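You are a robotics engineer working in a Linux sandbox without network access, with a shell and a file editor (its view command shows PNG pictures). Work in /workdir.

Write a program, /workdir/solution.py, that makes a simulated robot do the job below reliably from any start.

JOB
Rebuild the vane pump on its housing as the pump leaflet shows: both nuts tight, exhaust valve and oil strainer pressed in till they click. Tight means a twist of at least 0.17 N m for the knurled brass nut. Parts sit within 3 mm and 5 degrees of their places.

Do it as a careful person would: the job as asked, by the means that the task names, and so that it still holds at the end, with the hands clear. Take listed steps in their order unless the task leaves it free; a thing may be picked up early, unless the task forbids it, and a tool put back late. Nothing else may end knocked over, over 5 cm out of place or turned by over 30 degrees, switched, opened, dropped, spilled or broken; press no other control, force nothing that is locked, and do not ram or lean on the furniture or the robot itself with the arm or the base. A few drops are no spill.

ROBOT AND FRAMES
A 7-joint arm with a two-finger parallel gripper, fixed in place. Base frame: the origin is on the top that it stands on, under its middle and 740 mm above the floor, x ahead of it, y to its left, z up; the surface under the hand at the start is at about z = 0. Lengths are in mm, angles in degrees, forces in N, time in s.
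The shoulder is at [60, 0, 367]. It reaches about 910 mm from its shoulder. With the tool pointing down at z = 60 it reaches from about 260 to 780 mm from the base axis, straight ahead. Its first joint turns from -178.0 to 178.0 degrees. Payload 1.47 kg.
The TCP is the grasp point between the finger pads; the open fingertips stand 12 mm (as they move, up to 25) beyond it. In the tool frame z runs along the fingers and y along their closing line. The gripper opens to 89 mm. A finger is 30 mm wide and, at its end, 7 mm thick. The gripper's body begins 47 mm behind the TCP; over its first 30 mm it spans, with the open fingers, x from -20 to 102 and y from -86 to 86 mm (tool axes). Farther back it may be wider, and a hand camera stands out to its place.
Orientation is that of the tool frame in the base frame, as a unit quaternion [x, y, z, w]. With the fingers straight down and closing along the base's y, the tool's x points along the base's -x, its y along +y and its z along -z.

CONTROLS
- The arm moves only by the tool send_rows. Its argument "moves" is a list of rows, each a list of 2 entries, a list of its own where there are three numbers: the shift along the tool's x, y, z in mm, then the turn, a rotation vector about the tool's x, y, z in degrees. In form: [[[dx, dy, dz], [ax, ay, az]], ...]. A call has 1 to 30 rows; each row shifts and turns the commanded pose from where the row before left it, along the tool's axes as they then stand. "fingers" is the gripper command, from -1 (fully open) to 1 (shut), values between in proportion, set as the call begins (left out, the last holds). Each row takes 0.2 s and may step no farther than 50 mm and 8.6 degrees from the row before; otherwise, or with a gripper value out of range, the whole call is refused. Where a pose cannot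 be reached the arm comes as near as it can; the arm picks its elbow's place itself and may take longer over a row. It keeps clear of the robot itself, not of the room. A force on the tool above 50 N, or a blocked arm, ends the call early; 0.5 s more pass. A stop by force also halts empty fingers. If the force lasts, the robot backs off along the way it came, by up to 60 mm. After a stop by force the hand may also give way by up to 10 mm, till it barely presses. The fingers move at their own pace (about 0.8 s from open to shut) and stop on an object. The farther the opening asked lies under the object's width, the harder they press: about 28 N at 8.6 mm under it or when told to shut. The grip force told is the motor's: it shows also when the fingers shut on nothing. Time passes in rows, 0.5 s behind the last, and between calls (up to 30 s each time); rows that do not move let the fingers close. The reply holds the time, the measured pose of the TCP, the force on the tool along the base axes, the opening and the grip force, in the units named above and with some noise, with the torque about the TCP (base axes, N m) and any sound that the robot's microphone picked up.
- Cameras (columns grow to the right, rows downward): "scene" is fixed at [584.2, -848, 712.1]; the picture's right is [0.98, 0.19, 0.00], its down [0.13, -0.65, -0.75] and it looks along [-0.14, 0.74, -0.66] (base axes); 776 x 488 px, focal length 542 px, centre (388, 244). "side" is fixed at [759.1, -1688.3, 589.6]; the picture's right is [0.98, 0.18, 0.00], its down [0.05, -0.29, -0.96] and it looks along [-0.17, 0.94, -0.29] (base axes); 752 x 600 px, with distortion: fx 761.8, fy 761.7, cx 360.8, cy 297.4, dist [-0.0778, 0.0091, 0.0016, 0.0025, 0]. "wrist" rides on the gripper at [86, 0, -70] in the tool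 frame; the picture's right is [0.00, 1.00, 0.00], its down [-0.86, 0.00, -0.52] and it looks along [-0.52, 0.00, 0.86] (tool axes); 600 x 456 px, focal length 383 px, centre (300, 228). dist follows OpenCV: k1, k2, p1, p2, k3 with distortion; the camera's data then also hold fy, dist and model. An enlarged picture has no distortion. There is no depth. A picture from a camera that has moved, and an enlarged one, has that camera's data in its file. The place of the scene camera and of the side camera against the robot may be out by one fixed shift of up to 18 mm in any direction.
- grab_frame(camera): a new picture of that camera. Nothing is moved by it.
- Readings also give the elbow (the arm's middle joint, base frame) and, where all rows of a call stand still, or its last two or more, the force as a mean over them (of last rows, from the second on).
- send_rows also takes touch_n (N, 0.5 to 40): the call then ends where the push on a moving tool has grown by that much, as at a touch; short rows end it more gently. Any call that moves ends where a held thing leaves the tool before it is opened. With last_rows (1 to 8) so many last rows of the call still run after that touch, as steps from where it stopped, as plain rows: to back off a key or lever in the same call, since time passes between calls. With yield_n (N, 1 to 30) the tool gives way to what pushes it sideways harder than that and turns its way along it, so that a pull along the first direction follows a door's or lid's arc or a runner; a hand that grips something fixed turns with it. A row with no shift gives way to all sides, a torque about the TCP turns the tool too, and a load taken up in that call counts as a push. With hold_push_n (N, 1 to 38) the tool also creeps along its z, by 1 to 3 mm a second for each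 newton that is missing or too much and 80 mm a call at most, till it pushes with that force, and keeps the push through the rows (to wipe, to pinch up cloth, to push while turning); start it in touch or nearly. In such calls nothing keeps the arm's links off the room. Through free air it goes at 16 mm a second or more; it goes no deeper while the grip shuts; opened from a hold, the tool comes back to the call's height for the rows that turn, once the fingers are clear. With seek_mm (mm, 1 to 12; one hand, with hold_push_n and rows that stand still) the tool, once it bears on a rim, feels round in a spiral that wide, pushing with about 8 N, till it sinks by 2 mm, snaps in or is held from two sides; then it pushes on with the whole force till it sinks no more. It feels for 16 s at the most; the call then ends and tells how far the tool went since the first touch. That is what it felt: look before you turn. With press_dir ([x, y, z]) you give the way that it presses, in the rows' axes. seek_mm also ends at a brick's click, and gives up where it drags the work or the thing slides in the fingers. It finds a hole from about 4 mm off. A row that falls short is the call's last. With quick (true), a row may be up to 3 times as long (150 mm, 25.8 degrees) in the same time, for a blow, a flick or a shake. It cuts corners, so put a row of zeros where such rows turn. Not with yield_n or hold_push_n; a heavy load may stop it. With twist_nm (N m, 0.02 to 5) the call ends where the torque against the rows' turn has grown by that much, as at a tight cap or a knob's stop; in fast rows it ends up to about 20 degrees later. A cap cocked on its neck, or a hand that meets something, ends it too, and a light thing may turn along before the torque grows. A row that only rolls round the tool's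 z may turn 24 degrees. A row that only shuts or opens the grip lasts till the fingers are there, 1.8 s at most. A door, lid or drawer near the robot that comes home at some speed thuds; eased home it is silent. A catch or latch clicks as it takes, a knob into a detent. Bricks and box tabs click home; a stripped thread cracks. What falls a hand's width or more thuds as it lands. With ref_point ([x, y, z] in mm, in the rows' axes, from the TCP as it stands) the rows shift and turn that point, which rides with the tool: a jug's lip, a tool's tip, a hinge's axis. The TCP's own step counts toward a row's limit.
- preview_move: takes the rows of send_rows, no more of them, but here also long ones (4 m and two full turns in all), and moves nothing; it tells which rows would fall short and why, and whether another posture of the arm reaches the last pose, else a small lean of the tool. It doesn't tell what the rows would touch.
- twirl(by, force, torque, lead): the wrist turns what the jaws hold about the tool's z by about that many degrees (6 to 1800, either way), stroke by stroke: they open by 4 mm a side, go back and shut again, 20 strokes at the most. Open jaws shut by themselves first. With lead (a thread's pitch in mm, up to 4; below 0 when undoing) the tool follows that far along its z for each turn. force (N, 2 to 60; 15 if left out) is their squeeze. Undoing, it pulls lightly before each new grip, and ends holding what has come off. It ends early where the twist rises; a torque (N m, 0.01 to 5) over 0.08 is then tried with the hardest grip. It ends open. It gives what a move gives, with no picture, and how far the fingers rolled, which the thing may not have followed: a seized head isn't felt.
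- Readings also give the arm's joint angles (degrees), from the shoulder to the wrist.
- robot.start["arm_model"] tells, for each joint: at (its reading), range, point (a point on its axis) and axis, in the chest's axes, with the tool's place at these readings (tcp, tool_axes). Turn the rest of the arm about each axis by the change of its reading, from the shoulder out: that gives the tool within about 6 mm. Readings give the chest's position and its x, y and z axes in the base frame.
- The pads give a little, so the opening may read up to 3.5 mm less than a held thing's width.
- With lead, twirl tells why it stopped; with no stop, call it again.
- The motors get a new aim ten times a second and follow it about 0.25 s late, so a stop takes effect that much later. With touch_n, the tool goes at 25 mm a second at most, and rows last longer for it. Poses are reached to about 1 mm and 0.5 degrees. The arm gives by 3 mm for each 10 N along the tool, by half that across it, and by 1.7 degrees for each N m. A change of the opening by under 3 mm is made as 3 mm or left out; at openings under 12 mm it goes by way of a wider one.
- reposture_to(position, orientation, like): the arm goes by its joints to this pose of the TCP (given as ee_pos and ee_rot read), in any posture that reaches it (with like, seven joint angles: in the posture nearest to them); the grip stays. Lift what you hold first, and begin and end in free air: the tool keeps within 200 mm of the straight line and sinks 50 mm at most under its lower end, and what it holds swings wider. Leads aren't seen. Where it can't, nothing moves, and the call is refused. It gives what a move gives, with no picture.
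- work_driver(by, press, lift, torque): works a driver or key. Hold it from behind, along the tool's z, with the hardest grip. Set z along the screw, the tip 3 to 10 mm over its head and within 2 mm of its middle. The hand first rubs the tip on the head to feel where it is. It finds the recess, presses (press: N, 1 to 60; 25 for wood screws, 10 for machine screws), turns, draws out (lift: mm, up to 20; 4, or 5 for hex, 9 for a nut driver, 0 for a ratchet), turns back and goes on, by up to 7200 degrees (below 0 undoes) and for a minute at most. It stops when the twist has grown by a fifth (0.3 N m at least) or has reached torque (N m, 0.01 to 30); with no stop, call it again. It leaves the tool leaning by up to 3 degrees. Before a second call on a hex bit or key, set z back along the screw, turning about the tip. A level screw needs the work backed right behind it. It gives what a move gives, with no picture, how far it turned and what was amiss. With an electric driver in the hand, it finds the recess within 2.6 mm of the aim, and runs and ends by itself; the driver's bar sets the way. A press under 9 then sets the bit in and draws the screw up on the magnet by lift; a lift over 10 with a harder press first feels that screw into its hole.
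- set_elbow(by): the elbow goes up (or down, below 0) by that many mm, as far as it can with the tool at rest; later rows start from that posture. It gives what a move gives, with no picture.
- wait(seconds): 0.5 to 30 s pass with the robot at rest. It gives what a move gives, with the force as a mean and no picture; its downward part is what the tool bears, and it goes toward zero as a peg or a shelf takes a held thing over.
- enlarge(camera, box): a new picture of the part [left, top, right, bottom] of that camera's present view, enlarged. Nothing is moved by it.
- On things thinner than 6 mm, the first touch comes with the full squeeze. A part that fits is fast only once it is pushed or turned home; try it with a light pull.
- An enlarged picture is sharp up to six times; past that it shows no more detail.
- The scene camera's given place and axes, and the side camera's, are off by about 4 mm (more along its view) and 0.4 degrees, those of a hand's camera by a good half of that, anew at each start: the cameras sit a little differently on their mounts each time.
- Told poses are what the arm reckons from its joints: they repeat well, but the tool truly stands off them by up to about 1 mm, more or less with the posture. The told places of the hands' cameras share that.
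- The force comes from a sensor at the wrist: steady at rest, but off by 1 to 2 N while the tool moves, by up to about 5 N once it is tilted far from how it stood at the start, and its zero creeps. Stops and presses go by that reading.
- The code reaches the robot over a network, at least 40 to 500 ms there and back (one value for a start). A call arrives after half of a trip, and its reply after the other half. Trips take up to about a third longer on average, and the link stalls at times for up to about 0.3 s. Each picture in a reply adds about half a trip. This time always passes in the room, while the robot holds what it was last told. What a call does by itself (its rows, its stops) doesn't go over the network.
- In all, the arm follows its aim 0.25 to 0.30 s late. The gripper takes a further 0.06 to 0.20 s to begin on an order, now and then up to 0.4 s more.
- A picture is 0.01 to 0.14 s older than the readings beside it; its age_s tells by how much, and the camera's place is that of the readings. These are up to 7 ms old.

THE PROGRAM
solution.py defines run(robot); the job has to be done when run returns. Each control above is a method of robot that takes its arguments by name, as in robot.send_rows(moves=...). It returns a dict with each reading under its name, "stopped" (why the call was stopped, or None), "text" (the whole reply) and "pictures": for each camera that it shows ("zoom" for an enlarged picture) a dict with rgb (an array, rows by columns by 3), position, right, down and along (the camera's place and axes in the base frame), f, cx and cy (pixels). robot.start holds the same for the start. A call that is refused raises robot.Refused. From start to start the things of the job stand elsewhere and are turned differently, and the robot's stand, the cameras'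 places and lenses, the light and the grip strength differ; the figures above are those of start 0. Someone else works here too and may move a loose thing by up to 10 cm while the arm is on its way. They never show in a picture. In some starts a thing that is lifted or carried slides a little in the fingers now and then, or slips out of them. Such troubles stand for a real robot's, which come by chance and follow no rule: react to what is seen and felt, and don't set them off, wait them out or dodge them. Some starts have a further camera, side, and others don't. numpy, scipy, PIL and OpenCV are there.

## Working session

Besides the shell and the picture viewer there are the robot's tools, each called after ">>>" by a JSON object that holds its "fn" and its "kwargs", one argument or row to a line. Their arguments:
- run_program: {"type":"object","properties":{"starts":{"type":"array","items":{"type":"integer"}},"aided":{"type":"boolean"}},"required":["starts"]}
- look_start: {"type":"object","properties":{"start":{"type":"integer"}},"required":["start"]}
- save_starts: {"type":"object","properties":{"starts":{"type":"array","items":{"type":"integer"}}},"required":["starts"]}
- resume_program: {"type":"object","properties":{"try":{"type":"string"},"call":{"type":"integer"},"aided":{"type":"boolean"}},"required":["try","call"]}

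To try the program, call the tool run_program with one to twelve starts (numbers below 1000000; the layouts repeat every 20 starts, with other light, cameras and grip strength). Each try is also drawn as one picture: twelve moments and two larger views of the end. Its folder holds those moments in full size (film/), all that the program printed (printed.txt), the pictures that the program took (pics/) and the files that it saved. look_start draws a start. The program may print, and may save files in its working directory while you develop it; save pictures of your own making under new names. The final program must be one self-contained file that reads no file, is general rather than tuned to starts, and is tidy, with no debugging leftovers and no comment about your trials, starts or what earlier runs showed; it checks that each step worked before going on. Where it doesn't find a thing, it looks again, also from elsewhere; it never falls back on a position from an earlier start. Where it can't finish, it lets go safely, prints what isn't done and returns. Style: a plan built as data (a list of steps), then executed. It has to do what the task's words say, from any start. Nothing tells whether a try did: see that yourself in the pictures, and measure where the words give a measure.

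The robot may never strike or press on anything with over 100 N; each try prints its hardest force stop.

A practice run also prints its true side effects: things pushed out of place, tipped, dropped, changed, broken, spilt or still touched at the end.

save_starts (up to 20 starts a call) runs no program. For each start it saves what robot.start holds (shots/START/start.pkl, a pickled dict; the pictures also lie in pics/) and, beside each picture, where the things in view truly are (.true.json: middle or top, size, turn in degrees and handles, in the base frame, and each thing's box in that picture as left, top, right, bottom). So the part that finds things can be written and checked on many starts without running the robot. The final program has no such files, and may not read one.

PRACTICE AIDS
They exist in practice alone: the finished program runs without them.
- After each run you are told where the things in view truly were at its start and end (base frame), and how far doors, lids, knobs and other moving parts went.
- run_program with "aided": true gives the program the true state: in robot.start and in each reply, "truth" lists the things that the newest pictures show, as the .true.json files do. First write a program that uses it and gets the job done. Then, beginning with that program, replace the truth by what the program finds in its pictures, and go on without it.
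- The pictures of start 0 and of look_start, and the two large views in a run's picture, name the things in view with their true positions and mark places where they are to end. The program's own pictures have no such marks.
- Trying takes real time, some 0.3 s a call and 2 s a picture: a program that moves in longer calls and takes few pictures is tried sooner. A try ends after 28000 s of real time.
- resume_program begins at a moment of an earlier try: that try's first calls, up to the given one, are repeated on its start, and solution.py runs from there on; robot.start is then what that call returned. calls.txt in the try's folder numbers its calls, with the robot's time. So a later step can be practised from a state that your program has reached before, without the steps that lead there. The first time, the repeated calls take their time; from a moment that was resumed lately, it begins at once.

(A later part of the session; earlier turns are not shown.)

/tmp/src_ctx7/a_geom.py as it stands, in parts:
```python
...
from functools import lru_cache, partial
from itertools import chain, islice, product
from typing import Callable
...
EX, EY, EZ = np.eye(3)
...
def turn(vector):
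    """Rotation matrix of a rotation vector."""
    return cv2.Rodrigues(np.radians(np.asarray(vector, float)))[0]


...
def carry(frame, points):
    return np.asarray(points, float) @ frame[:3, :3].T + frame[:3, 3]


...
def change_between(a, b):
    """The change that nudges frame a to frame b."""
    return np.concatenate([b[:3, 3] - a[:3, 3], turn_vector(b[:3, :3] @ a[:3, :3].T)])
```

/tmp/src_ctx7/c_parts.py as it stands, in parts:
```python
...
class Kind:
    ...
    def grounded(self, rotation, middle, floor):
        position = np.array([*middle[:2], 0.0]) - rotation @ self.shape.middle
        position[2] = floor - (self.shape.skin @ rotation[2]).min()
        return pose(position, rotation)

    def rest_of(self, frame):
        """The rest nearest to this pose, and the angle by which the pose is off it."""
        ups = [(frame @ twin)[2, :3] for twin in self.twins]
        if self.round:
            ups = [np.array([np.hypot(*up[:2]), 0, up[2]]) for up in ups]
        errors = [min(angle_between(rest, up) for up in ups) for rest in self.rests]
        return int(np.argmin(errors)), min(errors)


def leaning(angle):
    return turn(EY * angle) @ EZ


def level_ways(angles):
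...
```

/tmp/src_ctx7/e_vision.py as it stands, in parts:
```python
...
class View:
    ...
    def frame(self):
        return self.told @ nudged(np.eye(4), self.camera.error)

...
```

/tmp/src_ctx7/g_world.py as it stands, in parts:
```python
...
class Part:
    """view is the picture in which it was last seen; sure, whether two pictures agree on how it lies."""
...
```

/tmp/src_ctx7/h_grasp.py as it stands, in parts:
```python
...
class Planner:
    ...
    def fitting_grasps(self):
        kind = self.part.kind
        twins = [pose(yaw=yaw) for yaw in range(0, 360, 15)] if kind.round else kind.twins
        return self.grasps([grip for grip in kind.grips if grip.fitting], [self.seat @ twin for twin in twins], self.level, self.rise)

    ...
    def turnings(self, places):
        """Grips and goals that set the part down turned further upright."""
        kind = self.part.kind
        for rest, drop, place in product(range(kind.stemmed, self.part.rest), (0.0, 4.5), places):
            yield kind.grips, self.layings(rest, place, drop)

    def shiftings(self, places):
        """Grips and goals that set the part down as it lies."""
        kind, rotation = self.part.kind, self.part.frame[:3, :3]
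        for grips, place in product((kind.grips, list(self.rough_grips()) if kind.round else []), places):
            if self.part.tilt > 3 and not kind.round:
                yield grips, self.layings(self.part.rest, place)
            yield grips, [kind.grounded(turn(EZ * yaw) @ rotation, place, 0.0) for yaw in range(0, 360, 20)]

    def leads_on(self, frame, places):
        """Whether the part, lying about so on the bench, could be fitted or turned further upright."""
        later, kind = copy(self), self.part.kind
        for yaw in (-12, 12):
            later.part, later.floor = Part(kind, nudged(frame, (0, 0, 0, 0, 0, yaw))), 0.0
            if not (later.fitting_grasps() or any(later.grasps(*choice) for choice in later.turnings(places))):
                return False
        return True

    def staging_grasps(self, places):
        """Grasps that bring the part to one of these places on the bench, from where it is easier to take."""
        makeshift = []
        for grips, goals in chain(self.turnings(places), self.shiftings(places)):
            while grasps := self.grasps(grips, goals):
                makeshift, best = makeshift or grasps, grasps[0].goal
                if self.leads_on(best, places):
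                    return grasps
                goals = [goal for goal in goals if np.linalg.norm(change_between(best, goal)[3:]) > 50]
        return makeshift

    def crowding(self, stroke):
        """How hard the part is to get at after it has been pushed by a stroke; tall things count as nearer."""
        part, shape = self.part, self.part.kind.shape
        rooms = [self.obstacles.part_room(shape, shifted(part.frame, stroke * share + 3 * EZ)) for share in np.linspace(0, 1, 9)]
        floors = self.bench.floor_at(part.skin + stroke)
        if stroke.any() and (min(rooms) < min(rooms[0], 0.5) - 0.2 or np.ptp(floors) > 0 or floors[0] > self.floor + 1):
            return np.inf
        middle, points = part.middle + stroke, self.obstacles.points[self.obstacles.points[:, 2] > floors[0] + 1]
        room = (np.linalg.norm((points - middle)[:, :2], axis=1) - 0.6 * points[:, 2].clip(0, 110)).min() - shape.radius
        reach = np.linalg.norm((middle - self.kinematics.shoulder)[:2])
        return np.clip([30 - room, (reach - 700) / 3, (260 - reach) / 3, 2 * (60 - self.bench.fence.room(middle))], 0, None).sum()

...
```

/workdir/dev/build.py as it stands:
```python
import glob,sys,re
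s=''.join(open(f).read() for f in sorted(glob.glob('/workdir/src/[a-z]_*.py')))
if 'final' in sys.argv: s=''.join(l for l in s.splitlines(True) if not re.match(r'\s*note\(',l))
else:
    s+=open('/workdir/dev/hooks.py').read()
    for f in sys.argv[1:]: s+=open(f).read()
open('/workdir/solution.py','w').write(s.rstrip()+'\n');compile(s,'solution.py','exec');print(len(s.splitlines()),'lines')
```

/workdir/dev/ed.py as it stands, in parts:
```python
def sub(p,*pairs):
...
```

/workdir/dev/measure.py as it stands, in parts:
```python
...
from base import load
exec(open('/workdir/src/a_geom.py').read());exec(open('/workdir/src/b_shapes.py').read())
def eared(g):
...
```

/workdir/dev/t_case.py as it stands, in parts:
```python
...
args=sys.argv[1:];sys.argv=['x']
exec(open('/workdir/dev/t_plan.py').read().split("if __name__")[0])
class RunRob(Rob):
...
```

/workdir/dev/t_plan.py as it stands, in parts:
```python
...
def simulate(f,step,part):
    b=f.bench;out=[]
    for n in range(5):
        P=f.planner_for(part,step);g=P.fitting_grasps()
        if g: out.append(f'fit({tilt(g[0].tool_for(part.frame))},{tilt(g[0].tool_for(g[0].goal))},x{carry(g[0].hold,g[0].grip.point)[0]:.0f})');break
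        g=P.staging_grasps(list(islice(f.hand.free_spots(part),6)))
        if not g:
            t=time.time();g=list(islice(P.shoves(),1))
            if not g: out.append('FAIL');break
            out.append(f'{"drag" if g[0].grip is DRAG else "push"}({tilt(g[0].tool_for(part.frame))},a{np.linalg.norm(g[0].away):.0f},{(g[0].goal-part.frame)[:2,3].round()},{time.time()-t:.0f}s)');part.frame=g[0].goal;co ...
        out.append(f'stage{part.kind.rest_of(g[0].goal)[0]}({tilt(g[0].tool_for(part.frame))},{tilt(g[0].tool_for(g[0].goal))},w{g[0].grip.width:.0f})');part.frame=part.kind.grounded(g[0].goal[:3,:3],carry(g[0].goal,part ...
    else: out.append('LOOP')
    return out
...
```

```bash
cd /workdir && cat src/g_world.py
```

```text
# ---------------------------------------------------------------- finding the parts

BELIEVABLE = 0.55
FARTHEST = 880.0


class Missing(Exception):
    """A thing is nowhere on the bench."""


class Part:
    """view is the picture in which it was last seen; sure, whether two pictures agree on how it lies."""

    def __init__(self, kind, frame, quality=1.0, view=None, sure=False):
        self.kind, self.frame, self.quality, self.view, self.sure = kind, frame, quality, view, sure

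    @property
    def rank(self):
        return self.quality + self.sure

    @property
    def middle(self):
        return carry(self.frame, self.kind.shape.middle)

    @property
    def skin(self):
        return carry(self.frame, self.kind.shape.skin)

    @property
    def floor(self):
        return self.skin[:, 2].min()

    @property
    def rest(self):
        return self.kind.rest_of(self.frame)[0]

    @property
    def tilt(self):
        """The angle by which it is off its nearest rest, as when it leans on something."""
        return self.kind.rest_of(self.frame)[1]

    def lies_like(self, other, tolerance=3.0):
        if other.kind is not self.kind or np.linalg.norm(other.middle - self.middle) > tolerance:
            return False
        if self.kind.round:
            return angle_between(self.frame[:3, 2], other.frame[:3, 2]) < 15
        return any(np.linalg.norm(change_between(self.frame @ twin, other.frame)[3:]) < 15 for twin in self.kind.twins)


def best_of(parts):
    return max(parts, key=lambda part: part.rank, default=None)


class Bench:
    """What is known to stand on the bench."""
    CELL = 6.0

    def __init__(self, shoulder):
        self.stand = stand_clouds(shoulder)
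        self.pump = self.tray = self.leaflet = self.fence = None
        self.loose, self.fitted, self.posts = [], [], []
        self.cells = at_height(grid(shoulder[:2] - 900, shoulder[:2] + 900, self.CELL), 0.0)

    def leaflet_points(self):
        face = np.vstack([grid(6 - LEAFLET_HALF, LEAFLET_HALF - 6, 12.0).reshape(-1, 2), rectangle(*LEAFLET_HALF, step=5.0)])
        foot = rectangle(LEAFLET_HALF[0], LEAFLET_FOOT / 2, (0, LEAFLET_FOOT / 2), 6.0)
        return carry(self.leaflet, np.vstack([carry(LEAFLET_SLOPE, at_height(face, 0.0)), at_height(foot, 2.0)]))

    def obstacles(self, but=None):
        posts = self.posts + [carry(self.tray, holder.skin) for holder in HOLDERS]
        groups = list(zip(self.stand, (3, 3, 8, 8)))
        groups += [(post, 0) for post in posts if not but or np.linalg.norm((post.mean(0) - but.skin.mean(0))[:2]) > 8]
        groups += [(carry(self.pump, shape.skin), 0) for shape in (HOUSING, CASTING, SHAFT, SCREWS)]
        groups += [(part.skin, 0) for part in self.loose + self.fitted if part is not but]
        return Obstacles(groups + [(carry(self.tray, TRAY.skin), 0), (self.leaflet_points(), 3)], self.fence)

    def stack_top(self):
        layers = [part for part in self.fitted if part.kind in lookalikes(PLATE)]
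        return max((carry(part.frame, part.kind.face)[2] for part in layers), default=HOUSING.solids[0].high)

    def screen(self):
        """All that is big enough to hide a loose part."""
        clouds = [column(BASE.loops[0], 0, BASE.high)]
        for margin, top in ((3, CASTING.solids[0].high), (0, self.stack_top())):
            ears = np.vstack([arc(stud, 8.85 + margin)[::3] for stud in STUDS])
            clouds += [column(loop, 0, top) for loop in (ears, arc(BODY_CENTRE, BODY_RADIUS + margin)[::6])]
        return Screen([*(carry(self.pump, points) for points in clouds), self.stand[0], self.leaflet_points(),
                       carry(self.tray, column(TRAY.solids[0].loops[0], 0, TRAY_TOP))])

    def assembly(self):
        """The pump as far as it is built: base, studs, shaft and the uppermost layer."""
        body, base, *posts = HOUSING.solids
        top = self.stack_top()
        uppermost = [Placed(solid, inverse(self.pump) @ part.frame) for part in self.fitted
                     if part.skin[:, 2].max() > top - 2 and (part.kind.flat or part.kind.round) for solid in part.kind.shape.solids]
        if top > body.high:
            body = Prism([eared_outline()], body.low, top - 1)
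            body.sharp_edges = join_edges([])
        return Shape(body, base, *posts, *uppermost)

    def floor_at(self, points):
        """Height of the bench, the tray, the housing's base or the pump under each point."""
        floors = np.zeros(np.shape(points)[:-1])
        slabs = [(BASE, self.pump), (TRAY.solids[0], self.tray), (HOUSING.solids[0], self.pump)]
        slabs += [(part.kind.shape.solids[0], part.frame) for part in self.fitted if part.kind.flat]
        for slab, frame in slabs:
            local = carry(inverse(frame), points)
            over = slab.inside(at_height(local[..., :2], slab.high - 1))
            floors = np.maximum(floors, over * (slab.high + frame[2, 3]))
        return floors

    def props_up(self, part):
        """Whether a part stands off the floor as if it lay or leant on something."""
        lift = part.floor - self.floor_at(part.skin[::7]).min()
        return lift > -2.5 and (lift > 3 or np.radians(part.tilt) * part.kind.shape.radius > 1.5)

    def cells_in(self, view, border=3):
        seen = view.holds(view.project(self.cells), border)
        seen[seen] = view.shows(self.cells[seen] + EZ * TRAY_TOP)
        return seen

    def bare_cells(self, view):
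        """The cells in which a view shows the bare bench."""
        bare = self.cells_in(view)
        bare[bare] = view.sample(cv2.medianBlur(np.uint8(view.tinted(BENCH)), 3), self.cells[bare])
        return bare

    def distances(self, point):
        return np.linalg.norm(self.cells[..., :2] - point[:2], axis=2)

    def forget(self, part):
        self.loose = [other for other in self.loose if other is not part]

    def add(self, part):
        """Notes a loose part, unless a fitted one or one that was seen better is in its place."""
        def overlaps(other):
            return np.linalg.norm(other.middle - part.middle) < 0.9 * min(other.kind.shape.radius, part.kind.shape.radius)
        rivals = [other for other in self.loose if overlaps(other)]
        if not any(map(overlaps, self.fitted)) and all(other.rank < part.rank for other in rivals):
            self.loose = [other for other in self.loose if other not in rivals] + [part]


def likeness(view, kind, frame):
    """How well a picture bears out a part in this pose, from 0 to 1."""
    points = carry(frame, kind.shape.skin[::5])
    shown = min(1.0, view.holds(view.project(points)).mean() + 0.25 * kind.flat, view.shows(points).mean() + 0.25)
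    return agreement(view, kind.shape, frame) * min(1.0, 0.4 + 1.5 * colour_share(view, kind.shape, kind.tint, frame)) * shown ** 2


def settle(view, kind, frame):
    """Fits a part that lies still near a pose."""
    doubt = 0.0
    if kind.flat:
        free = fit([view], kind.shape, frame, (5, 5, 8, 0, 0, 4))
        top, rise = carry(free, kind.face), free[2, 3] - frame[2, 3]
        frame, doubt = shifted(free, view.ground(view.project(top), top[2] - rise) - top), (rise / 14) ** 2
    frame = fit([view], kind.shape, frame, (3, 3, 0.05, 0, 0, 6))
    return Part(kind, frame, max(0.0, likeness(view, kind, frame) - doubt), view)


def cross_check(part, view):
    """The part as its own view and another one show it together."""
    kind = part.kind
    frames = [part.frame] + best_matches(view, kind.shape, [part.frame], 3)
    other = best_of(settle(view, kind, frame) for frame in frames)
    quality = np.sqrt(part.quality * other.quality) - (np.linalg.norm(other.middle - part.middle) / 9) ** 2
    between = nudged(part.frame, change_between(part.frame, other.frame) / 2)
    return Part(kind, fit([view, part.view], kind.shape, between, (1, 1, 0.05, 0, 0, 3)), quality, view, True)


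def leant(view, part):
    """Fits a part that may lean on something, with its lowest point on the same floor."""
    kind, parts = part.kind, []
    for way in [np.zeros(3), *level_ways(range(0, 360, 90))]:
        frame = kind.grounded(turn(14 * way) @ part.frame[:3, :3], part.middle, part.floor)
        for reach in (0.12 * kind.shape.radius + 1, 1.5):
            middle = carry(frame, kind.shape.middle) if reach == 1.5 else part.middle
            height = carry(kind.grounded(frame[:3, :3], middle, part.floor), kind.shape.middle)[2]
            frame = kind.grounded(frame[:3, :3], view.ground(view.project(middle), height), part.floor)
            frame = fit([view], kind.shape, frame, (4, 4, 1, 8, 8, 6), reach)
        parts.append(Part(kind, frame, likeness(view, kind, frame) - 0.1, view))
    return best_of(parts)


def triangulated(part, other):
    """A part that leans or lies on something, from its readings in two views."""
    kind, views, parts = part.kind, [other.view, part.view], []
    rays = np.column_stack([seen.middle - seen.view.eye for seen in (part, other)])
    lengths = np.linalg.lstsq(rays * (1, -1), other.view.eye - part.view.eye, rcond=None)[0]
    middle = (part.view.eye + other.view.eye + rays @ lengths) / 2
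    for seen in (part, other):
        frame = shifted(seen.frame, middle - seen.middle)
        for reach in (4, 2, 1):
            frame = fit(views, kind.shape, frame, (2, 2, 2, 8, 8, 8), reach)
        quality = np.sqrt(np.prod([likeness(view, kind, frame) for view in views])) - 0.1
        parts.append(Part(kind, frame, quality, other.view, True))
    return best_of(parts)


def spot(view, kind, bench, anyhow=False):
    """Parts of a kind that a view may show; with anyhow, also those that have fallen and lie oddly."""
    marks = []
    if kind.circles:
        centres = circle_centres(view, kind.circles, kind.face[2] + kind.perch * (1 - anyhow / 2))
        marks += [(centre, kind.face, [0]) for centre in centres]
    if anyhow or not kind.circles:
        rests = range(bool(kind.circles), len(kind.rests))
        marks += [(centre, kind.shape.middle, rests) for centre in blob_centres(view, kind.tint, kind.shape.radius)]
    for centre, mark, rests in marks:
        floors = set(bench.floor_at(centre + at_height(rectangle(8, 8, step=20), 0.0)).round())
        if kind.perch:
            perched = kind.flat or TRAY_TOP in floors
            floors = ({kind.perch} if perched else set()) | (floors if anyhow else set())
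        parts = []
        for floor, rest in product(floors, rests):
            frames = [kind.resting(rest, centre, floor, yaw) for yaw in kind.yaws(rest)]
            frames = [shifted(frame, view.ground(view.project(centre), carry(frame, mark)[2]) - carry(frame, mark))
                      for frame in frames]
            if mark is not kind.face or colour_share(view, kind.shape, kind.tint, frames[0]) > 0.2:
                frames = best_matches(view, kind.shape, frames, 2 if mark is kind.face else 8, 1 if kind.flat else 3)
                parts += [settle(view, kind, frame) for frame in frames]
        yield from parts
        parts.sort(key=lambda part: -part.quality)
        if anyhow and parts and 0.12 < parts[0].quality < 0.7:
            yield from (part for part in (leant(view, level) for level in parts[:2]) if part.tilt > 3)


def sift(view, parts):
    """The believable ones of these parts; of those that overlap in the view, the best."""
    kept = []
    for part in sorted(parts, key=lambda part: -part.rank - 0.2 * part.kind.flat):
        taken = [view.project(np.vstack([other.skin, other.middle])) for other in kept]
        gaps = [np.linalg.norm(pixels - view.project(part.middle), axis=1).min() for pixels in taken]
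        if part.quality > BELIEVABLE and min(gaps, default=np.inf) > 5 * view.scale(part.middle):
            kept.append(part)
    return kept


class Eyes:
    """Takes pictures, and moves the hand's camera to where it can."""

    def __init__(self, robot, arm, bench):
        self.robot, self.arm, self.bench = robot, arm, bench
        self.wrist, self.scene = (Camera(robot.start["pictures"][name]) for name in ("wrist", "scene"))

    def overview(self):
        return View(self.robot.grab_frame(camera="scene")["pictures"]["scene"], self.scene)

    def snap(self, point, radius):
        """An enlarged picture from the hand's camera of all within radius of a point."""
        lens = self.robot.start["pictures"]["wrist"]
        size = np.array(lens["rgb"].shape[1::-1])
        local = carry(inverse(self.arm.tool @ CAMERA), point)
        centre = local[:2] / local[2] * lens["f"] + (lens["cx"], lens["cy"])
        half = size / 2 * np.clip(radius / local[2] * lens["f"] / (size[1] / 2), 1 / 6, 1)
        centre = centre.clip(half, size - half)
        box = np.rint([*(centre - half), *(centre + half)]).astype(int).tolist()
        picture = self.robot.enlarge(camera="wrist", box=box)["pictures"]["zoom"]
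        view = View(picture, self.wrist)
        view.screens.append((hand_at(self.arm.opening), view.tool))
        self.arm.agree_with(view.tool)
        return view

    def viewpoints(self, point, distance, sides, slant):
        """Tool poses that show a point from a distance, best first; sides are the bearings to look along."""
        kinematics, screen, options = self.arm.kinematics, self.bench.screen(), []
        around = point + CORNERS * (7, 7, 1.5) + EZ * TRAY_TOP * (point[2] < 1)
        for way, angle in product(range(0, 360, 20), range(8, 60, 10)):
            frame = tool_pose((0, 0, 0), way + 180, np.cross(-EZ, at_height(polar(angle - 19, way), 0.0)))
            eye = point - distance * np.array([*polar(np.sin(np.radians(angle)), way), -np.cos(np.radians(angle))])
            frame = shifted(frame, eye - (frame @ CAMERA)[:3, 3])
            roll = wrap(kinematics.azimuth(frame) - way - 180)
            astray = max(0.0, np.linalg.norm((frame - self.bench.pump)[:2, 3]) - 300)
            if abs(roll) < 160 and astray < 300 and kinematics.within_reach(frame):
                cost = 4 * abs(angle - slant) + astray + 0.3 * abs(roll - self.arm.joints[6])
                cost += 3 * min((abs(wrap(way - side)) for side in sides), default=0) + 500 * screen.hides(around, eye).mean()
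                options.append((cost, frame))
        return [frame for _, frame in sorted(options, key=lambda option: option[0])]

    def look(self, point, radius, distance, sides=(), slant=28.0):
        obstacles, hand = self.bench.obstacles(), hand_at(self.arm.opening)
        roomy = (frame for frame in self.viewpoints(point, distance, sides, slant) if obstacles.hand_room(hand, frame) > 20)
        for frame in islice(roomy, 16):
            try:
                self.arm.travel(frame, obstacles)
            except NoWay:
                continue
            return self.snap(point, radius)
        raise NoWay("there is no place to look from")

    def screened(self, view):
        view.screens.append((self.bench.screen(), np.eye(4)))
        return view


class Finder:
    """Looks for the things of the job and keeps the bench's lists up to date; fallen are the kinds that may lie anyhow."""

    def __init__(self, eyes, kinds):
        self.eyes, self.arm, self.bench, self.kinds = eyes, eyes.arm, eyes.bench, kinds
        self.promise, self.fallen = None, set()

    def find_fixtures(self):
        """Finds housing, tray, leaflet and bench."""
        bench, view = self.bench, self.eyes.overview()
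        base, score = find_base(view, view.ground(view.size / 2), 500)
        bench.pump = base
        bench.tray, tray_score = find_tray(view, base[:3, 3], 400)
        bench.leaflet, leaflet_score = find_leaflet(view, base[:3, 3], 420)
        note('fixtures', score, tray_score, leaflet_score)
        if min(score, tray_score, leaflet_score) < 0.35:
            raise Trouble("housing, tray and leaflet are not all to be seen")
        self.outline_bench(view)
        self.measure_housing()
        error = (carry(bench.pump, (*BASE.loops[0].mean(0), 0)) - base[:3, 3]) * (1, 1, 0)
        bench.tray, bench.leaflet = shifted(bench.tray, error), shifted(bench.leaflet, error)
        self.eyes.scene.error[:3] += error @ view.told[:3, :3]
        self.outline_bench(view)
        corners = carry(bench.leaflet, [EX * side * (LEAFLET_HALF[0] - 50) for side in (-1, 1)])
        bench.tray = self.measure_fixture(TRAY, bench.tray, [bench.tray[:3, 3]])
        bench.leaflet = self.measure_fixture(LEAFLET, bench.leaflet, sorted(corners, key=np.linalg.norm))

    def measure_fixture(self, shape, frame, points):
        """Improves the pose of tray or leaflet by a look at one of these points; printed lines are left out."""
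        for point in points:
            with suppress(NoWay):
                view = self.eyes.look(point, 160, 430)
                view.tone = cv2.morphologyEx(view.tone, cv2.MORPH_CLOSE, np.ones((7, 7)))
                better = fit([view], shape, frame, (6, 6, 0, 0, 0, 2), 12)
                note('fixture', change_between(frame, better), agreement(view, shape, better))
                if agreement(view, shape, better) > 0.5:
                    return better
        return frame

    def outline_bench(self, view):
        """Finds the edges of the bench top, and how promising each place on it is in a search for parts."""
        bench = self.bench
        bare = ndimage.binary_opening(bench.bare_cells(view), iterations=2)
        patches, _ = ndimage.label(bare)
        square = max((bench.pump @ pose(yaw=yaw) for yaw in range(0, 360, 90)), key=lambda frame: frame[:3, 1] @ bench.leaflet[:3, 1])
        bench.fence = Fence(bench.cells[patches == np.bincount(patches[bare]).argmax()], square)
        x, y, _ = np.moveaxis(carry(inverse(bench.leaflet), bench.cells), -1, 0)
        reach = bench.distances(self.arm.kinematics.shoulder)
        free = (reach > 115) & (reach < FARTHEST) & ~((abs(x) < LEAFLET_HALF[0]) & (y > 0))
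        free &= (bench.fence.room(bench.cells) > 0) & (bench.distances(bench.pump[:3, 3]) > 45)
        self.promise = free * np.where(ndimage.binary_erosion(bare, iterations=3), 0.15, 1.0)

    def measure_housing(self):
        """Fits the housing from four sides, which also tells how the hand's camera sits on its mount."""
        bench, eyes = self.bench, self.eyes
        views = [eyes.look(carry(bench.pump, EZ * 40), 120, 380)]
        frames = [bench.pump @ pose(yaw=yaw + half) for yaw in range(-9, 10, 3) for half in (0, 180)]
        frames = [fit(views, HOUSING, frame, (5, 5, 5, 0, 0, 3), 4) for frame in best_matches(views[0], HOUSING, frames, 40)]
        bench.pump = max(frames, key=lambda frame: agreement(views[0], HOUSING, frame))
        if agreement(views[0], HOUSING, bench.pump) < 0.5:
            raise Trouble("the housing is not where it seemed to be")
        sides = self.arm.kinematics.azimuth(bench.pump) + 180 + np.copysign(1, self.arm.joints[6]) * np.array([-140, -50, 50, 140])
        for side, distance, slant in zip(sides, (210, 260, 210, 260), (18, 38, 38, 18)):
            views.insert(0, eyes.look(carry(bench.pump, EZ * 55), 70, distance, [side], slant))
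        for reach in (12, 3):
            on_bench = shifted(bench.pump, -EZ * bench.pump[2, 3])
            bench.pump = fit(views, HOUSING, on_bench, (5, 5, 0, 0, 0, 2), reach, (3, 3, 4, 0.4, 0.4, 0.4))
        note('housing', eyes.wrist.error, bench.pump[:3, 3], turn_vector(bench.pump), np.array([agreement(w, HOUSING, bench.pump) for w in views]))
        if np.median([agreement(view, HOUSING, bench.pump) for view in views]) < 0.5:
            raise Trouble("the views of the housing do not agree")
        note('shaft', max(range(-90, 90, 5), key=lambda y: sum(agreement(view, SHAFT, bench.pump @ pose(yaw=y)) for view in views[:4])))

    def spot_all(self, view, kinds, anyhow=True):
        return [part for kind in kinds for part in spot(view, kind, self.bench, anyhow)]

    def note_parts(self, view, parts):
        bench = self.bench
        for part in sift(view, parts):
            in_pump = part.kind.flat and np.linalg.norm((part.frame - bench.pump)[:2, 3]) < 45
            in_reach = np.linalg.norm((part.middle - self.arm.kinematics.shoulder)[:2]) < FARTHEST
            if in_reach and not in_pump and bench.fence.room(part.middle) > 0:
                bench.add(part)
                note('  saw', part.kind.name, part.middle, part.rest, part.tilt, part.rank)

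    def sweep(self, centre, distance=450.0, slant=28.0):
        """Views that between them cover the bench, beginning round a point."""
        bench = self.bench
        wanted = self.promise * np.exp(-bench.distances(centre) / 130)
        for _ in range(45):
            if not wanted.any():
                return
            point = bench.cells.reshape(-1, 3)[ndimage.gaussian_filter(wanted, 0.15 * distance / bench.CELL).argmax()]
            nearest = bench.cells[wanted > 0][bench.distances(point)[wanted > 0].argmin()]
            wanted[bench.distances(nearest) < 35] = 0
            try:
                view = self.eyes.screened(self.eyes.look(point, 0.38 * distance, distance, slant=slant))
            except NoWay:
                wanted[bench.distances(point) < 80] = 0
                continue
            wanted[bench.cells_in(view, 42)] = 0
            yield view

    def survey(self):
        """Looks over the bench till every part of the job has been seen."""
        for view in islice(self.sweep(self.bench.pump[:3, 3]), 16):
            self.note_parts(view, self.spot_all(view, dict.fromkeys(self.kinds), anyhow=False))
            if not Counter(self.kinds) - Counter(part.kind for part in self.bench.loose if part.quality > 0.7):
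                return

    def align_tray(self):
        """Turns the tray's frame so that its holders are under the parts that stand on it."""
        bench = self.bench

        def held(tray):
            holders = carry(tray, [holder.middle for holder in HOLDERS])
            return sum(np.linalg.norm((holders - part.middle)[:, :2], axis=1).min() < 8 for part in bench.loose)

        bench.tray = max(bench.tray, bench.tray @ pose(yaw=180), key=held)

    def take_stock(self):
        """Finds the fixtures and the parts; if that fails, tries again with the arm swung to either side."""
        arm, start = self.arm, self.arm.aim
        for aside in (0, 20, -20):
            if aside:
                arm.move(shifted(arm.aim, EZ * (start - arm.aim)[2, 3]))
                arm.move(pose(yaw=aside) @ start, 120)
            with suppress(Trouble):
                self.find_fixtures()
                self.survey()
                return self.align_tray()
        raise Missing("housing, tray and leaflet are not all to be seen")

    def close_look(self, kind, point, sides=()):
        radius = kind.shape.radius + 35
        return self.eyes.screened(self.eyes.look(point, radius, 200 + 1.5 * radius, sides))

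    def look_again(self, kind, point):
        view = self.close_look(kind, point)
        self.note_parts(view, self.spot_all(view, lookalikes(kind)))

    def verify(self, part, lead):
        """Looks at a part from another side. The best reading of both views is sure if it has that lead on all others."""
        self.bench.forget(part)
        with suppress(NoWay):
            sides = bearing(part.middle - part.view.eye) + np.array([-120, -70, 70, 120])
            view = self.close_look(part.kind, part.middle, sides)
            parts = self.spot_all(view, lookalikes(part.kind))
            rivals = [other for other in parts if other.quality > 0.4 and np.linalg.norm(other.middle - part.middle) < 25]
            readings = [cross_check(part, view)] + [cross_check(other, part.view) for other in rivals]
            if best_of(readings).quality < 0.7 or best_of(readings).tilt > 3:
                free = [triangulated(part, other) for other in sorted(rivals, key=lambda other: -other.quality)[:4]
                        if other.kind is part.kind]
                readings = [other for other in readings if other.tilt < 3 or not free]
                readings += [other for other in free if self.bench.props_up(other) or not readings]
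            best = best_of(readings)
            best.sure = all(other.lies_like(best) or other.quality <= best.quality - lead for other in readings)
            note('  verify', best.kind.name, best.middle, best.rest, best.tilt, best.quality, best.sure)
            self.note_parts(view, parts + [best])

    def known(self, kind, least=0.0):
        return best_of(part for part in self.bench.loose if part.kind is kind and part.rank > least)

    def search(self, kind, near):
        """Searches outward from a point, from two heights, till a part of this kind is seen for sure."""
        for distance, slant in ((400, 28), (330, 8)):
            for view in self.sweep(near, distance, slant):
                self.note_parts(view, self.spot_all(view, lookalikes(kind)))
                if part := self.verified(kind):
                    return part
        raise Missing(f"no {kind.name} is to be seen")

    def verified(self, kind):
        """The best known part of a kind, looked at again unless it is plain how it lies."""
        for lead in (0.1, 0.1, 0.07, 0.04, 0.02, 0, 0):
            part = self.known(kind)
            if part is None or part.sure:
                return part
            in_the_open = np.linalg.norm((part.frame - self.bench.pump)[:2, 3]) > 110
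            if kind.circles and part.quality > 0.8 and in_the_open and not part.rest and part.tilt < 1 and kind not in self.fallen:
                return part
            self.verify(part, lead)
        return None

    def find(self, kind, near):
        """A loose part of this kind, seen well enough to plan a grasp."""
        return self.verified(kind) or self.search(kind, near)
```

```bash
cd /workdir && OMP_NUM_THREADS=1 timeout 400 python3 dev/t_mc.py '[151]'
```

```text
151 47 path green vane rest 1 floor 82 pump [-6. 35.] base [ 234. -404.] stage1(0,0,w20)>stage1(0,0,w20)>stage1(0,0,w20)>stage1(0,0,w20)>stage1(0,0,w20)>LOOP 85s
```

```bash
cd /workdir && cat > /tmp/e.py <<'E'
exec(open('/workdir/dev/ed.py').read())
sub('h_grasp.py',
(('    def leads_on(self, frame, places):','    def crowding(self, stroke):'),
'''    def leads_on(self, frame, places):
        """Whether the part, set down about so on the bench, could be fitted or turned further upright."""
        later, kind = copy(self), self.part.kind
        for yaw in (-12, 12) if kind.round else (0,):
            lying = kind.grounded(turn(EZ * yaw) @ frame[:3, :3], carry(frame, kind.shape.middle), 0.0)
            later.part, later.floor = Part(kind, lying), 0.0
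            if not (later.fitting_grasps() or any(later.grasps(*choice) for choice in later.turnings(places))):
                return False
        return True

    def alternatives(self, choices):
        """For each choice of grips and goals, lists of grasps that leave the part turned in different ways."""
        for grips, goals in choices:
            while grasps := self.grasps(grips, goals):
                yield grasps
                goals = [goal for goal in goals if np.linalg.norm(change_between(grasps[0].goal, goal)[3:]) > 50]

    def staging_grasps(self, places):
        """Grasps that bring the part to one of these places on the bench, from where it is easier to take."""
        for choices in (self.turnings(places), self.shiftings(places)):
            makeshift = []
            for grasps in islice(self.alternatives(choices), 14):
                if self.leads_on(grasps[0].goal, places[:3]):
                    return grasps
                makeshift = makeshift or grasps
            if makeshift:
                return makeshift
        return []

'''))
sub('a_geom.py',('from itertools import chain, islice, product','from itertools import islice, product'))
E
python3 /tmp/e.py; grep -n "chain" src/*.py; grep -n "def crowding" src/h_grasp.py; (OMP_NUM_THREADS=1 timeout 400 python3 dev/t_mc.py '[151,9]+list(range(0,30))' > /tmp/mc_a.txt &  OMP_NUM_THREADS=1 timeout 400 python3 dev/t_mc.py 'range(30,70)' > /tmp/mc_b.txt; wait); cat /tmp/mc_a.txt /tmp/mc_b.txt | grep -v " fit([0-9]*,[0-9]*,x-*[0-9]*) [0-9]*s"; cat /tmp/mc_?.txt | wc -l
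```

```text
170:    def crowding(self, stroke):
151 47 path green vane rest 1 floor 82 pump [-6. 35.] base [ 234. -404.] stage1(0,0,w20)>stage0(64,26,w20)>stage0(0,0,w20)>stage0(0,0,w20)>stage0(0,0,w20)>LOOP 29s
9 34 near knurled nut rest 2 floor 0 pump [43. 88.] base [524. -47.] stage2(0,0,w25)>stage1(64,26,w25)>fit(48,42,x-4) 39s
2 50 near brown vane rest 1 floor 12 pump [140.  -6.] base [ 527. -181.] stage0(40,50,w20)>fit(0,0,x-4) 3s
4 47 path exhaust valve rest 2 floor 0 pump [230. 181.] base [ 379. -641.] stage1(0,64,w12)>fit(32,10,x4) 2s
6 36 near green vane rest 1 floor 0 pump [ 200. -118.] base [ 490. -304.] stage0(64,26,w20)>fit(8,8,x-4) 3s
8 47 moved middle plate rest 0 floor 0 pump [409. 179.] base [ 377. -820.] FAIL 0s
9 34 near knurled nut rest 2 floor 0 pump [43. 88.] base [524. -47.] stage2(0,0,w25)>stage1(64,26,w25)>fit(48,42,x-4) 41s
10 47 near exhaust valve rest 1 floor 0 pump [292. 275.] base [ 473. -703.] push(54,a45,[ -6. -24.],1s)>stage1(40,40,w22)>fit(32,10,x0) 5s
16 40 path green vane rest 1 floor 0 pump [131. -65.] base [ 407. -215.] stage0(64,26,w20)>fit(0,0,x-4) 4s
20 51 path brown vane rest 1 floor 12 pump [123.  14.] base [532. 265.] stage0(32,58,w20)>stage0(0,0,w20)>stage0(0,0,w20)>stage0(0,0,w20)>stage0(0,0,w20)>LOOP 38s
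21 29 pump knurled nut rest 2 floor 90 pump [-34.  19.] base [421. -40.] stage2(0,0,w25)>stage1(64,26,w25)>fit(32,58,x0) 27s
26 51 near green vane rest 1 floor 0 pump [292. -95.] base [702. 156.] stage1(0,0,w15)>stage0(64,26,w20)>stage0(0,0,w20)>stage0(0,0,w20)>stage0(0,0,w20)>LOOP 30s
27 21 near washer rest 0 floor 12 pump [240. -66.] base [ 554. -294.] push(0,a45,[-65. -38.],0s)>fit(0,0,x0) 12s
29 55 path shaft seal rest 0 floor 0 pump [ 92. -26.] base [ 477. -161.] push(20,a45,[-53. -53.],0s)>fit(0,0,x0) 14s
31 40 near oil strainer rest 2 floor 0 pump [ 328. -192.] base [ 456. -444.] stage1(24,66,w18)>fit(56,34,x-11) 2s
36 34 path brown vane rest 1 floor 8 pump [ 71. -11.] base [ 474. -137.] drag(32,a45,[-19. -72.],1s)>stage0(56,34,w20)>stage0(0,0,w20)>stage0(0,0,w20)>stage0(0,0,w20)>LOOP 36s
37 25 pump washer rest 0 floor 8 pump [-68. -29.] base [363. -50.] push(32,a45,[-53. -53.],1s)>fit(0,0,x0) 13s
38 28 near green vane rest 1 floor 0 pump [78. 74.] base [488. 324.] stage1(0,0,w15)>stage0(64,26,w20)>fit(0,0,x4) 10s
39 55 path green vane rest 1 floor 0 pump [-1. 91.] base [494. -12.] stage1(0,0,w15)>stage0(64,26,w20)>stage0(0,0,w20)>stage0(0,0,w20)>stage0(0,0,w20)>LOOP 36s
40 40 pump washer rest 0 floor 8 pump [73. 15.] base [ 423. -118.] push(44,a45,[65. 37.],1s)>fit(0,0,x0) 17s
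41 43 pump exhaust valve rest 2 floor 0 pump [ -2. -85.] base [ 371. -136.] stage2(0,0,w20)>stage1(48,16,w20)>fit(40,2,x0) 4s
42 24 path knurled nut rest 2 floor 8 pump [-22. -51.] base [ 344. -132.] stage2(8,8,w25)>stage1(64,26,w25)>fit(32,58,x0) 29s
45 51 path green vane rest 1 floor 82 pump [36.  2.] base [445. 253.] stage0(64,26,w20)>fit(8,8,x-4) 4s
46 40 near oil strainer rest 2 floor 0 pump [ 392. -196.] base [ 499. -493.] stage1(24,66,w18)>fit(56,34,x-11) 2s
51 34 near exhaust valve rest 3 floor 0 pump [503. -19.] base [ 773. -449.] stage3(40,40,w20)>stage2(56,18,w20)>stage1(64,0,w20)>fit(40,2,x0) 6s
54 29 path brown vane rest 1 floor 12 pump [189.  22.] base [ 580. -196.] stage1(0,0,w20)>stage0(56,34,w20)>fit(8,8,x8) 6s
56 34 near washer rest 0 floor 12 pump [233. -13.] base [ 586. -253.] push(20,a45,[-22.  39.],1s)>fit(0,0,x0) 12s
57 21 path washer rest 0 floor 8 pump [64. 17.] base [ 489. -111.] push(44,a45,[65. 38.],1s)>fit(0,0,x0) 15s
59 50 moved green vane rest 2 floor 0 pump [  58. -138.] base [ 375. -216.] stage0(64,26,w5)>fit(8,8,x-4) 2s
64 40 path exhaust valve rest 3 floor 0 pump [379. -59.] base [ 587. -387.] stage2(64,10,w20)>stage1(64,0,w20)>fit(40,2,x0) 3s
65 25 path shaft seal rest 0 floor 0 pump [ 89. -24.] base [ 479. -157.] push(44,a45,[-53. -53.],1s)>fit(0,0,x0) 16s
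66 55 pump oil strainer rest 2 floor 0 pump [  8. -76.] base [ 383. -137.] stage2(0,0,w18)>stage1(24,66,w18)>fit(56,34,x-11) 9s
69 21 path green vane rest 2 floor 8 pump [ 14. -53.] base [ 404. -125.] stage2(0,0,w15)>stage0(64,26,w5)>stage0(0,0,w5)>stage0(0,0,w5)>stage0(0,0,w5)>LOOP 25s
71
```

```bash
cd /workdir && cat > /tmp/e.py <<'E'
exec(open('/workdir/dev/ed.py').read())
sub('h_grasp.py',
('''        later, kind = copy(self), self.part.kind
        for yaw''','''        later, kind = copy(self), self.part.kind
        frame = kind.as_seen(frame)
        for yaw'''))
sub('c_parts.py',('''        return int(np.argmin(errors)), min(errors)
''','''        return int(np.argmin(errors)), min(errors)

    def as_seen(self, frame):
        """Of a pose's twins, the one by which the part is known when it lies so."""
        up = self.rests[self.rest_of(frame)[0]]
        return max((frame @ twin for twin in self.twins), key=lambda other: other[2, :3] @ up)
'''))
s=open('/workdir/dev/t_plan.py').read()
s=s.replace("part.frame=part.kind.grounded(g[0].goal[:3,:3],carry(g[0].goal,part.kind.shape.middle),0.)","part.frame=part.kind.as_seen(part.kind.grounded(g[0].goal[:3,:3],carry(g[0].goal,part.kind.shape.middle),0.))")
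open('/workdir/dev/t_plan.py','w').write(s)
E
python3 /tmp/e.py; (OMP_NUM_THREADS=1 timeout 500 python3 dev/t_mc.py '[151,20,26,36,39,69]+list(range(70,130))' > /tmp/mc_a.txt &  OMP_NUM_THREADS=1 timeout 500 python3 dev/t_plan.py 'range(20)' > /tmp/mc_b.txt; wait); cat /tmp/mc_a.txt | grep -E "FAIL|LOOP|[0-9]{3}s$"; cat /tmp/mc_a.txt | wc -l; cut -c1-420 /tmp/mc_b.txt
```

```text
66
0 | 12s | tall ring@162:stage0(16,16,w13)>fit(0,0,x0) | oil strainer@690:fit(56,34,x-11) | exhaust valve@690:stage1(0,64,w12)>fit(32,10,x4)
1 | 11s | tall rotor@159:fit(24,24,x0) | short rotor@236:fit(16,16,x0) | oil strainer@579:fit(32,58,x8) | exhaust valve@579:stage1(56,8,w20)>fit(40,2,x0)
2 | 13s | middle plate@775:fit(16,16,x0) | green vane@802:stage0(40,40,w20)>fit(0,0,x4) | oil strainer@385:fit(32,58,x8) | exhaust valve@385:stage1(0,64,w12)>fit(32,10,x4)
3 | 12s | tall rotor@141:fit(24,24,x0) | oil strainer@281:stage1(0,0,w18)>fit(40,50,x-8) | exhaust valve@281:stage1(0,64,w12)>fit(40,2,x0)
4 | 13s | tall rotor@196:fit(16,16,x0) | green vane@320:stage0(0,0,w20)>fit(0,0,x-4) | knurled nut@147:fit(24,24,x4) | oil strainer@725:stage1(8,8,w18)>fit(32,58,x8) | exhaust valve@725:stage2(8,8,w20)>stage1(48,16,w20)>fit(40,2,x0)
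5 | 14s | tall ring@163:stage0(16,16,w13)>fit(0,0,x0) | oil strainer@788:stage1(24,24,w18)>fit(24,66,x-4) | exhaust valve@788:stage2(24,24,w20)>stage1(0,64,w12)>fit(32,10,x10)
6 | 12s | tall ring@198:stage0(8,8,w13)>fit(8,8,x0) | oil strainer@535:fit(24,66,x4) | exhaust valve@535:stage1(56,8,w20)>fit(40,2,x0)
7 | 23s | middle plate@802:fit(32,32,x-12) | oil strainer@808:push(54,a45,[-72.  19.],1s)>stage1(16,16,w18)>fit(56,34,x-11) | exhaust valve@808:push(54,a45,[-72.  19.],1s)>stage2(24,24,w20)>stage1(64,0,w20)>fit(40,2,x0)
8 | 9s | middle plate@797:fit(32,32,x-12) | oil strainer@581:fit(56,34,x-11) | exhaust valve@581:stage1(64,0,w20)>fit(40,2,x0)
9 | 14s | tall ring@170:fit(16,16,x0) | green vane@439:stage0(0,0,w20)>fit(0,0,x4) | green vane@715:stage0(8,8,w20)>fit(0,0,x-4) | oil strainer@441:fit(48,42,x-11) | exhaust valve@441:stage1(0,64,w12)>fit(32,10,x4)
10 | 12s | middle plate@751:fit(16,16,x0) | green vane@764:fit(16,16,x-4) | oil strainer@594:fit(32,58,x8) | exhaust valve@594:stage1(0,64,w12)>fit(32,10,x4)
11 | 9s | tall rotor@200:fit(16,16,x0) | middle plate@760:fit(16,16,x0) | oil strainer@469:fit(56,34,x-11) | exhaust valve@469:stage1(64,0,w20)>fit(40,2,x0)
12 | 10s | tall rotor@164:stage0(24,24,w54)>fit(0,0,x0) | oil strainer@459:fit(64,26,x-11) | exhaust valve@459:stage1(56,8,w20)>fit(40,2,x0)
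13 | 11s | tall ring@191:fit(16,16,x0) | green vane@451:stage0(0,0,w20)>fit(0,0,x4) | green vane@756:fit(24,24,x11) | oil strainer@428:fit(64,26,x-11) | exhaust valve@428:stage1(64,0,w12)>fit(40,2,x0)
14 | 11s | tall rotor@174:fit(16,16,x0) | tall ring@188:fit(16,16,x0) | middle plate@754:fit(16,16,x0) | oil strainer@810:stage1(32,32,w18)>fit(32,58,x8) | exhaust valve@810:stage2(32,32,w25)>stage1(64,0,w20)>fit(40,2,x0)
15 | 11s | tall ring@178:stage0(16,16,w13)>fit(0,0,x0) | middle plate@754:fit(16,16,x0) | green vane@760:stage0(16,16,w20)>fit(0,0,x4) | oil strainer@642:stage1(0,0,w18)>fit(24,66,x4) | exhaust valve@642:stage1(0,64,w12)>fit(32,10,x4)
16 | 12s | tall rotor@153:fit(32,32,x0) | tall ring@180:fit(16,16,x0) | middle plate@747:fit(16,16,x0) | oil strainer@297:fit(24,66,x-4) | exhaust valve@297:stage1(0,64,w20)>fit(24,18,x0)
17 | 26s | middle plate@788:fit(24,24,x-11) | green vane@505:stage0(0,0,w20)>fit(0,0,x4) | green vane@529:stage1(24,24,w20)>stage0(64,26,w20)>fit(0,0,x-4) | oil strainer@577:fit(56,34,x-11) | exhaust valve@577:stage1(64,0,w20)>fit(40,2,x0)
18 | 8s | tall ring@173:fit(16,16,x0) | oil strainer@346:fit(24,66,x-4) | exhaust valve@346:stage1(64,0,w20)>fit(40,2,x0)
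19 | 12s | tall ring@143:stage0(24,24,w13)>fit(0,0,x0) | green vane@284:stage0(0,0,w20)>fit(0,0,x4) | oil strainer@649:fit(64,26,x-11) | exhaust valve@649:stage1(0,64,w12)>fit(40,2,x0)
```

```bash
cd /workdir && python3 dev/build.py
```

```text
2517 lines
```

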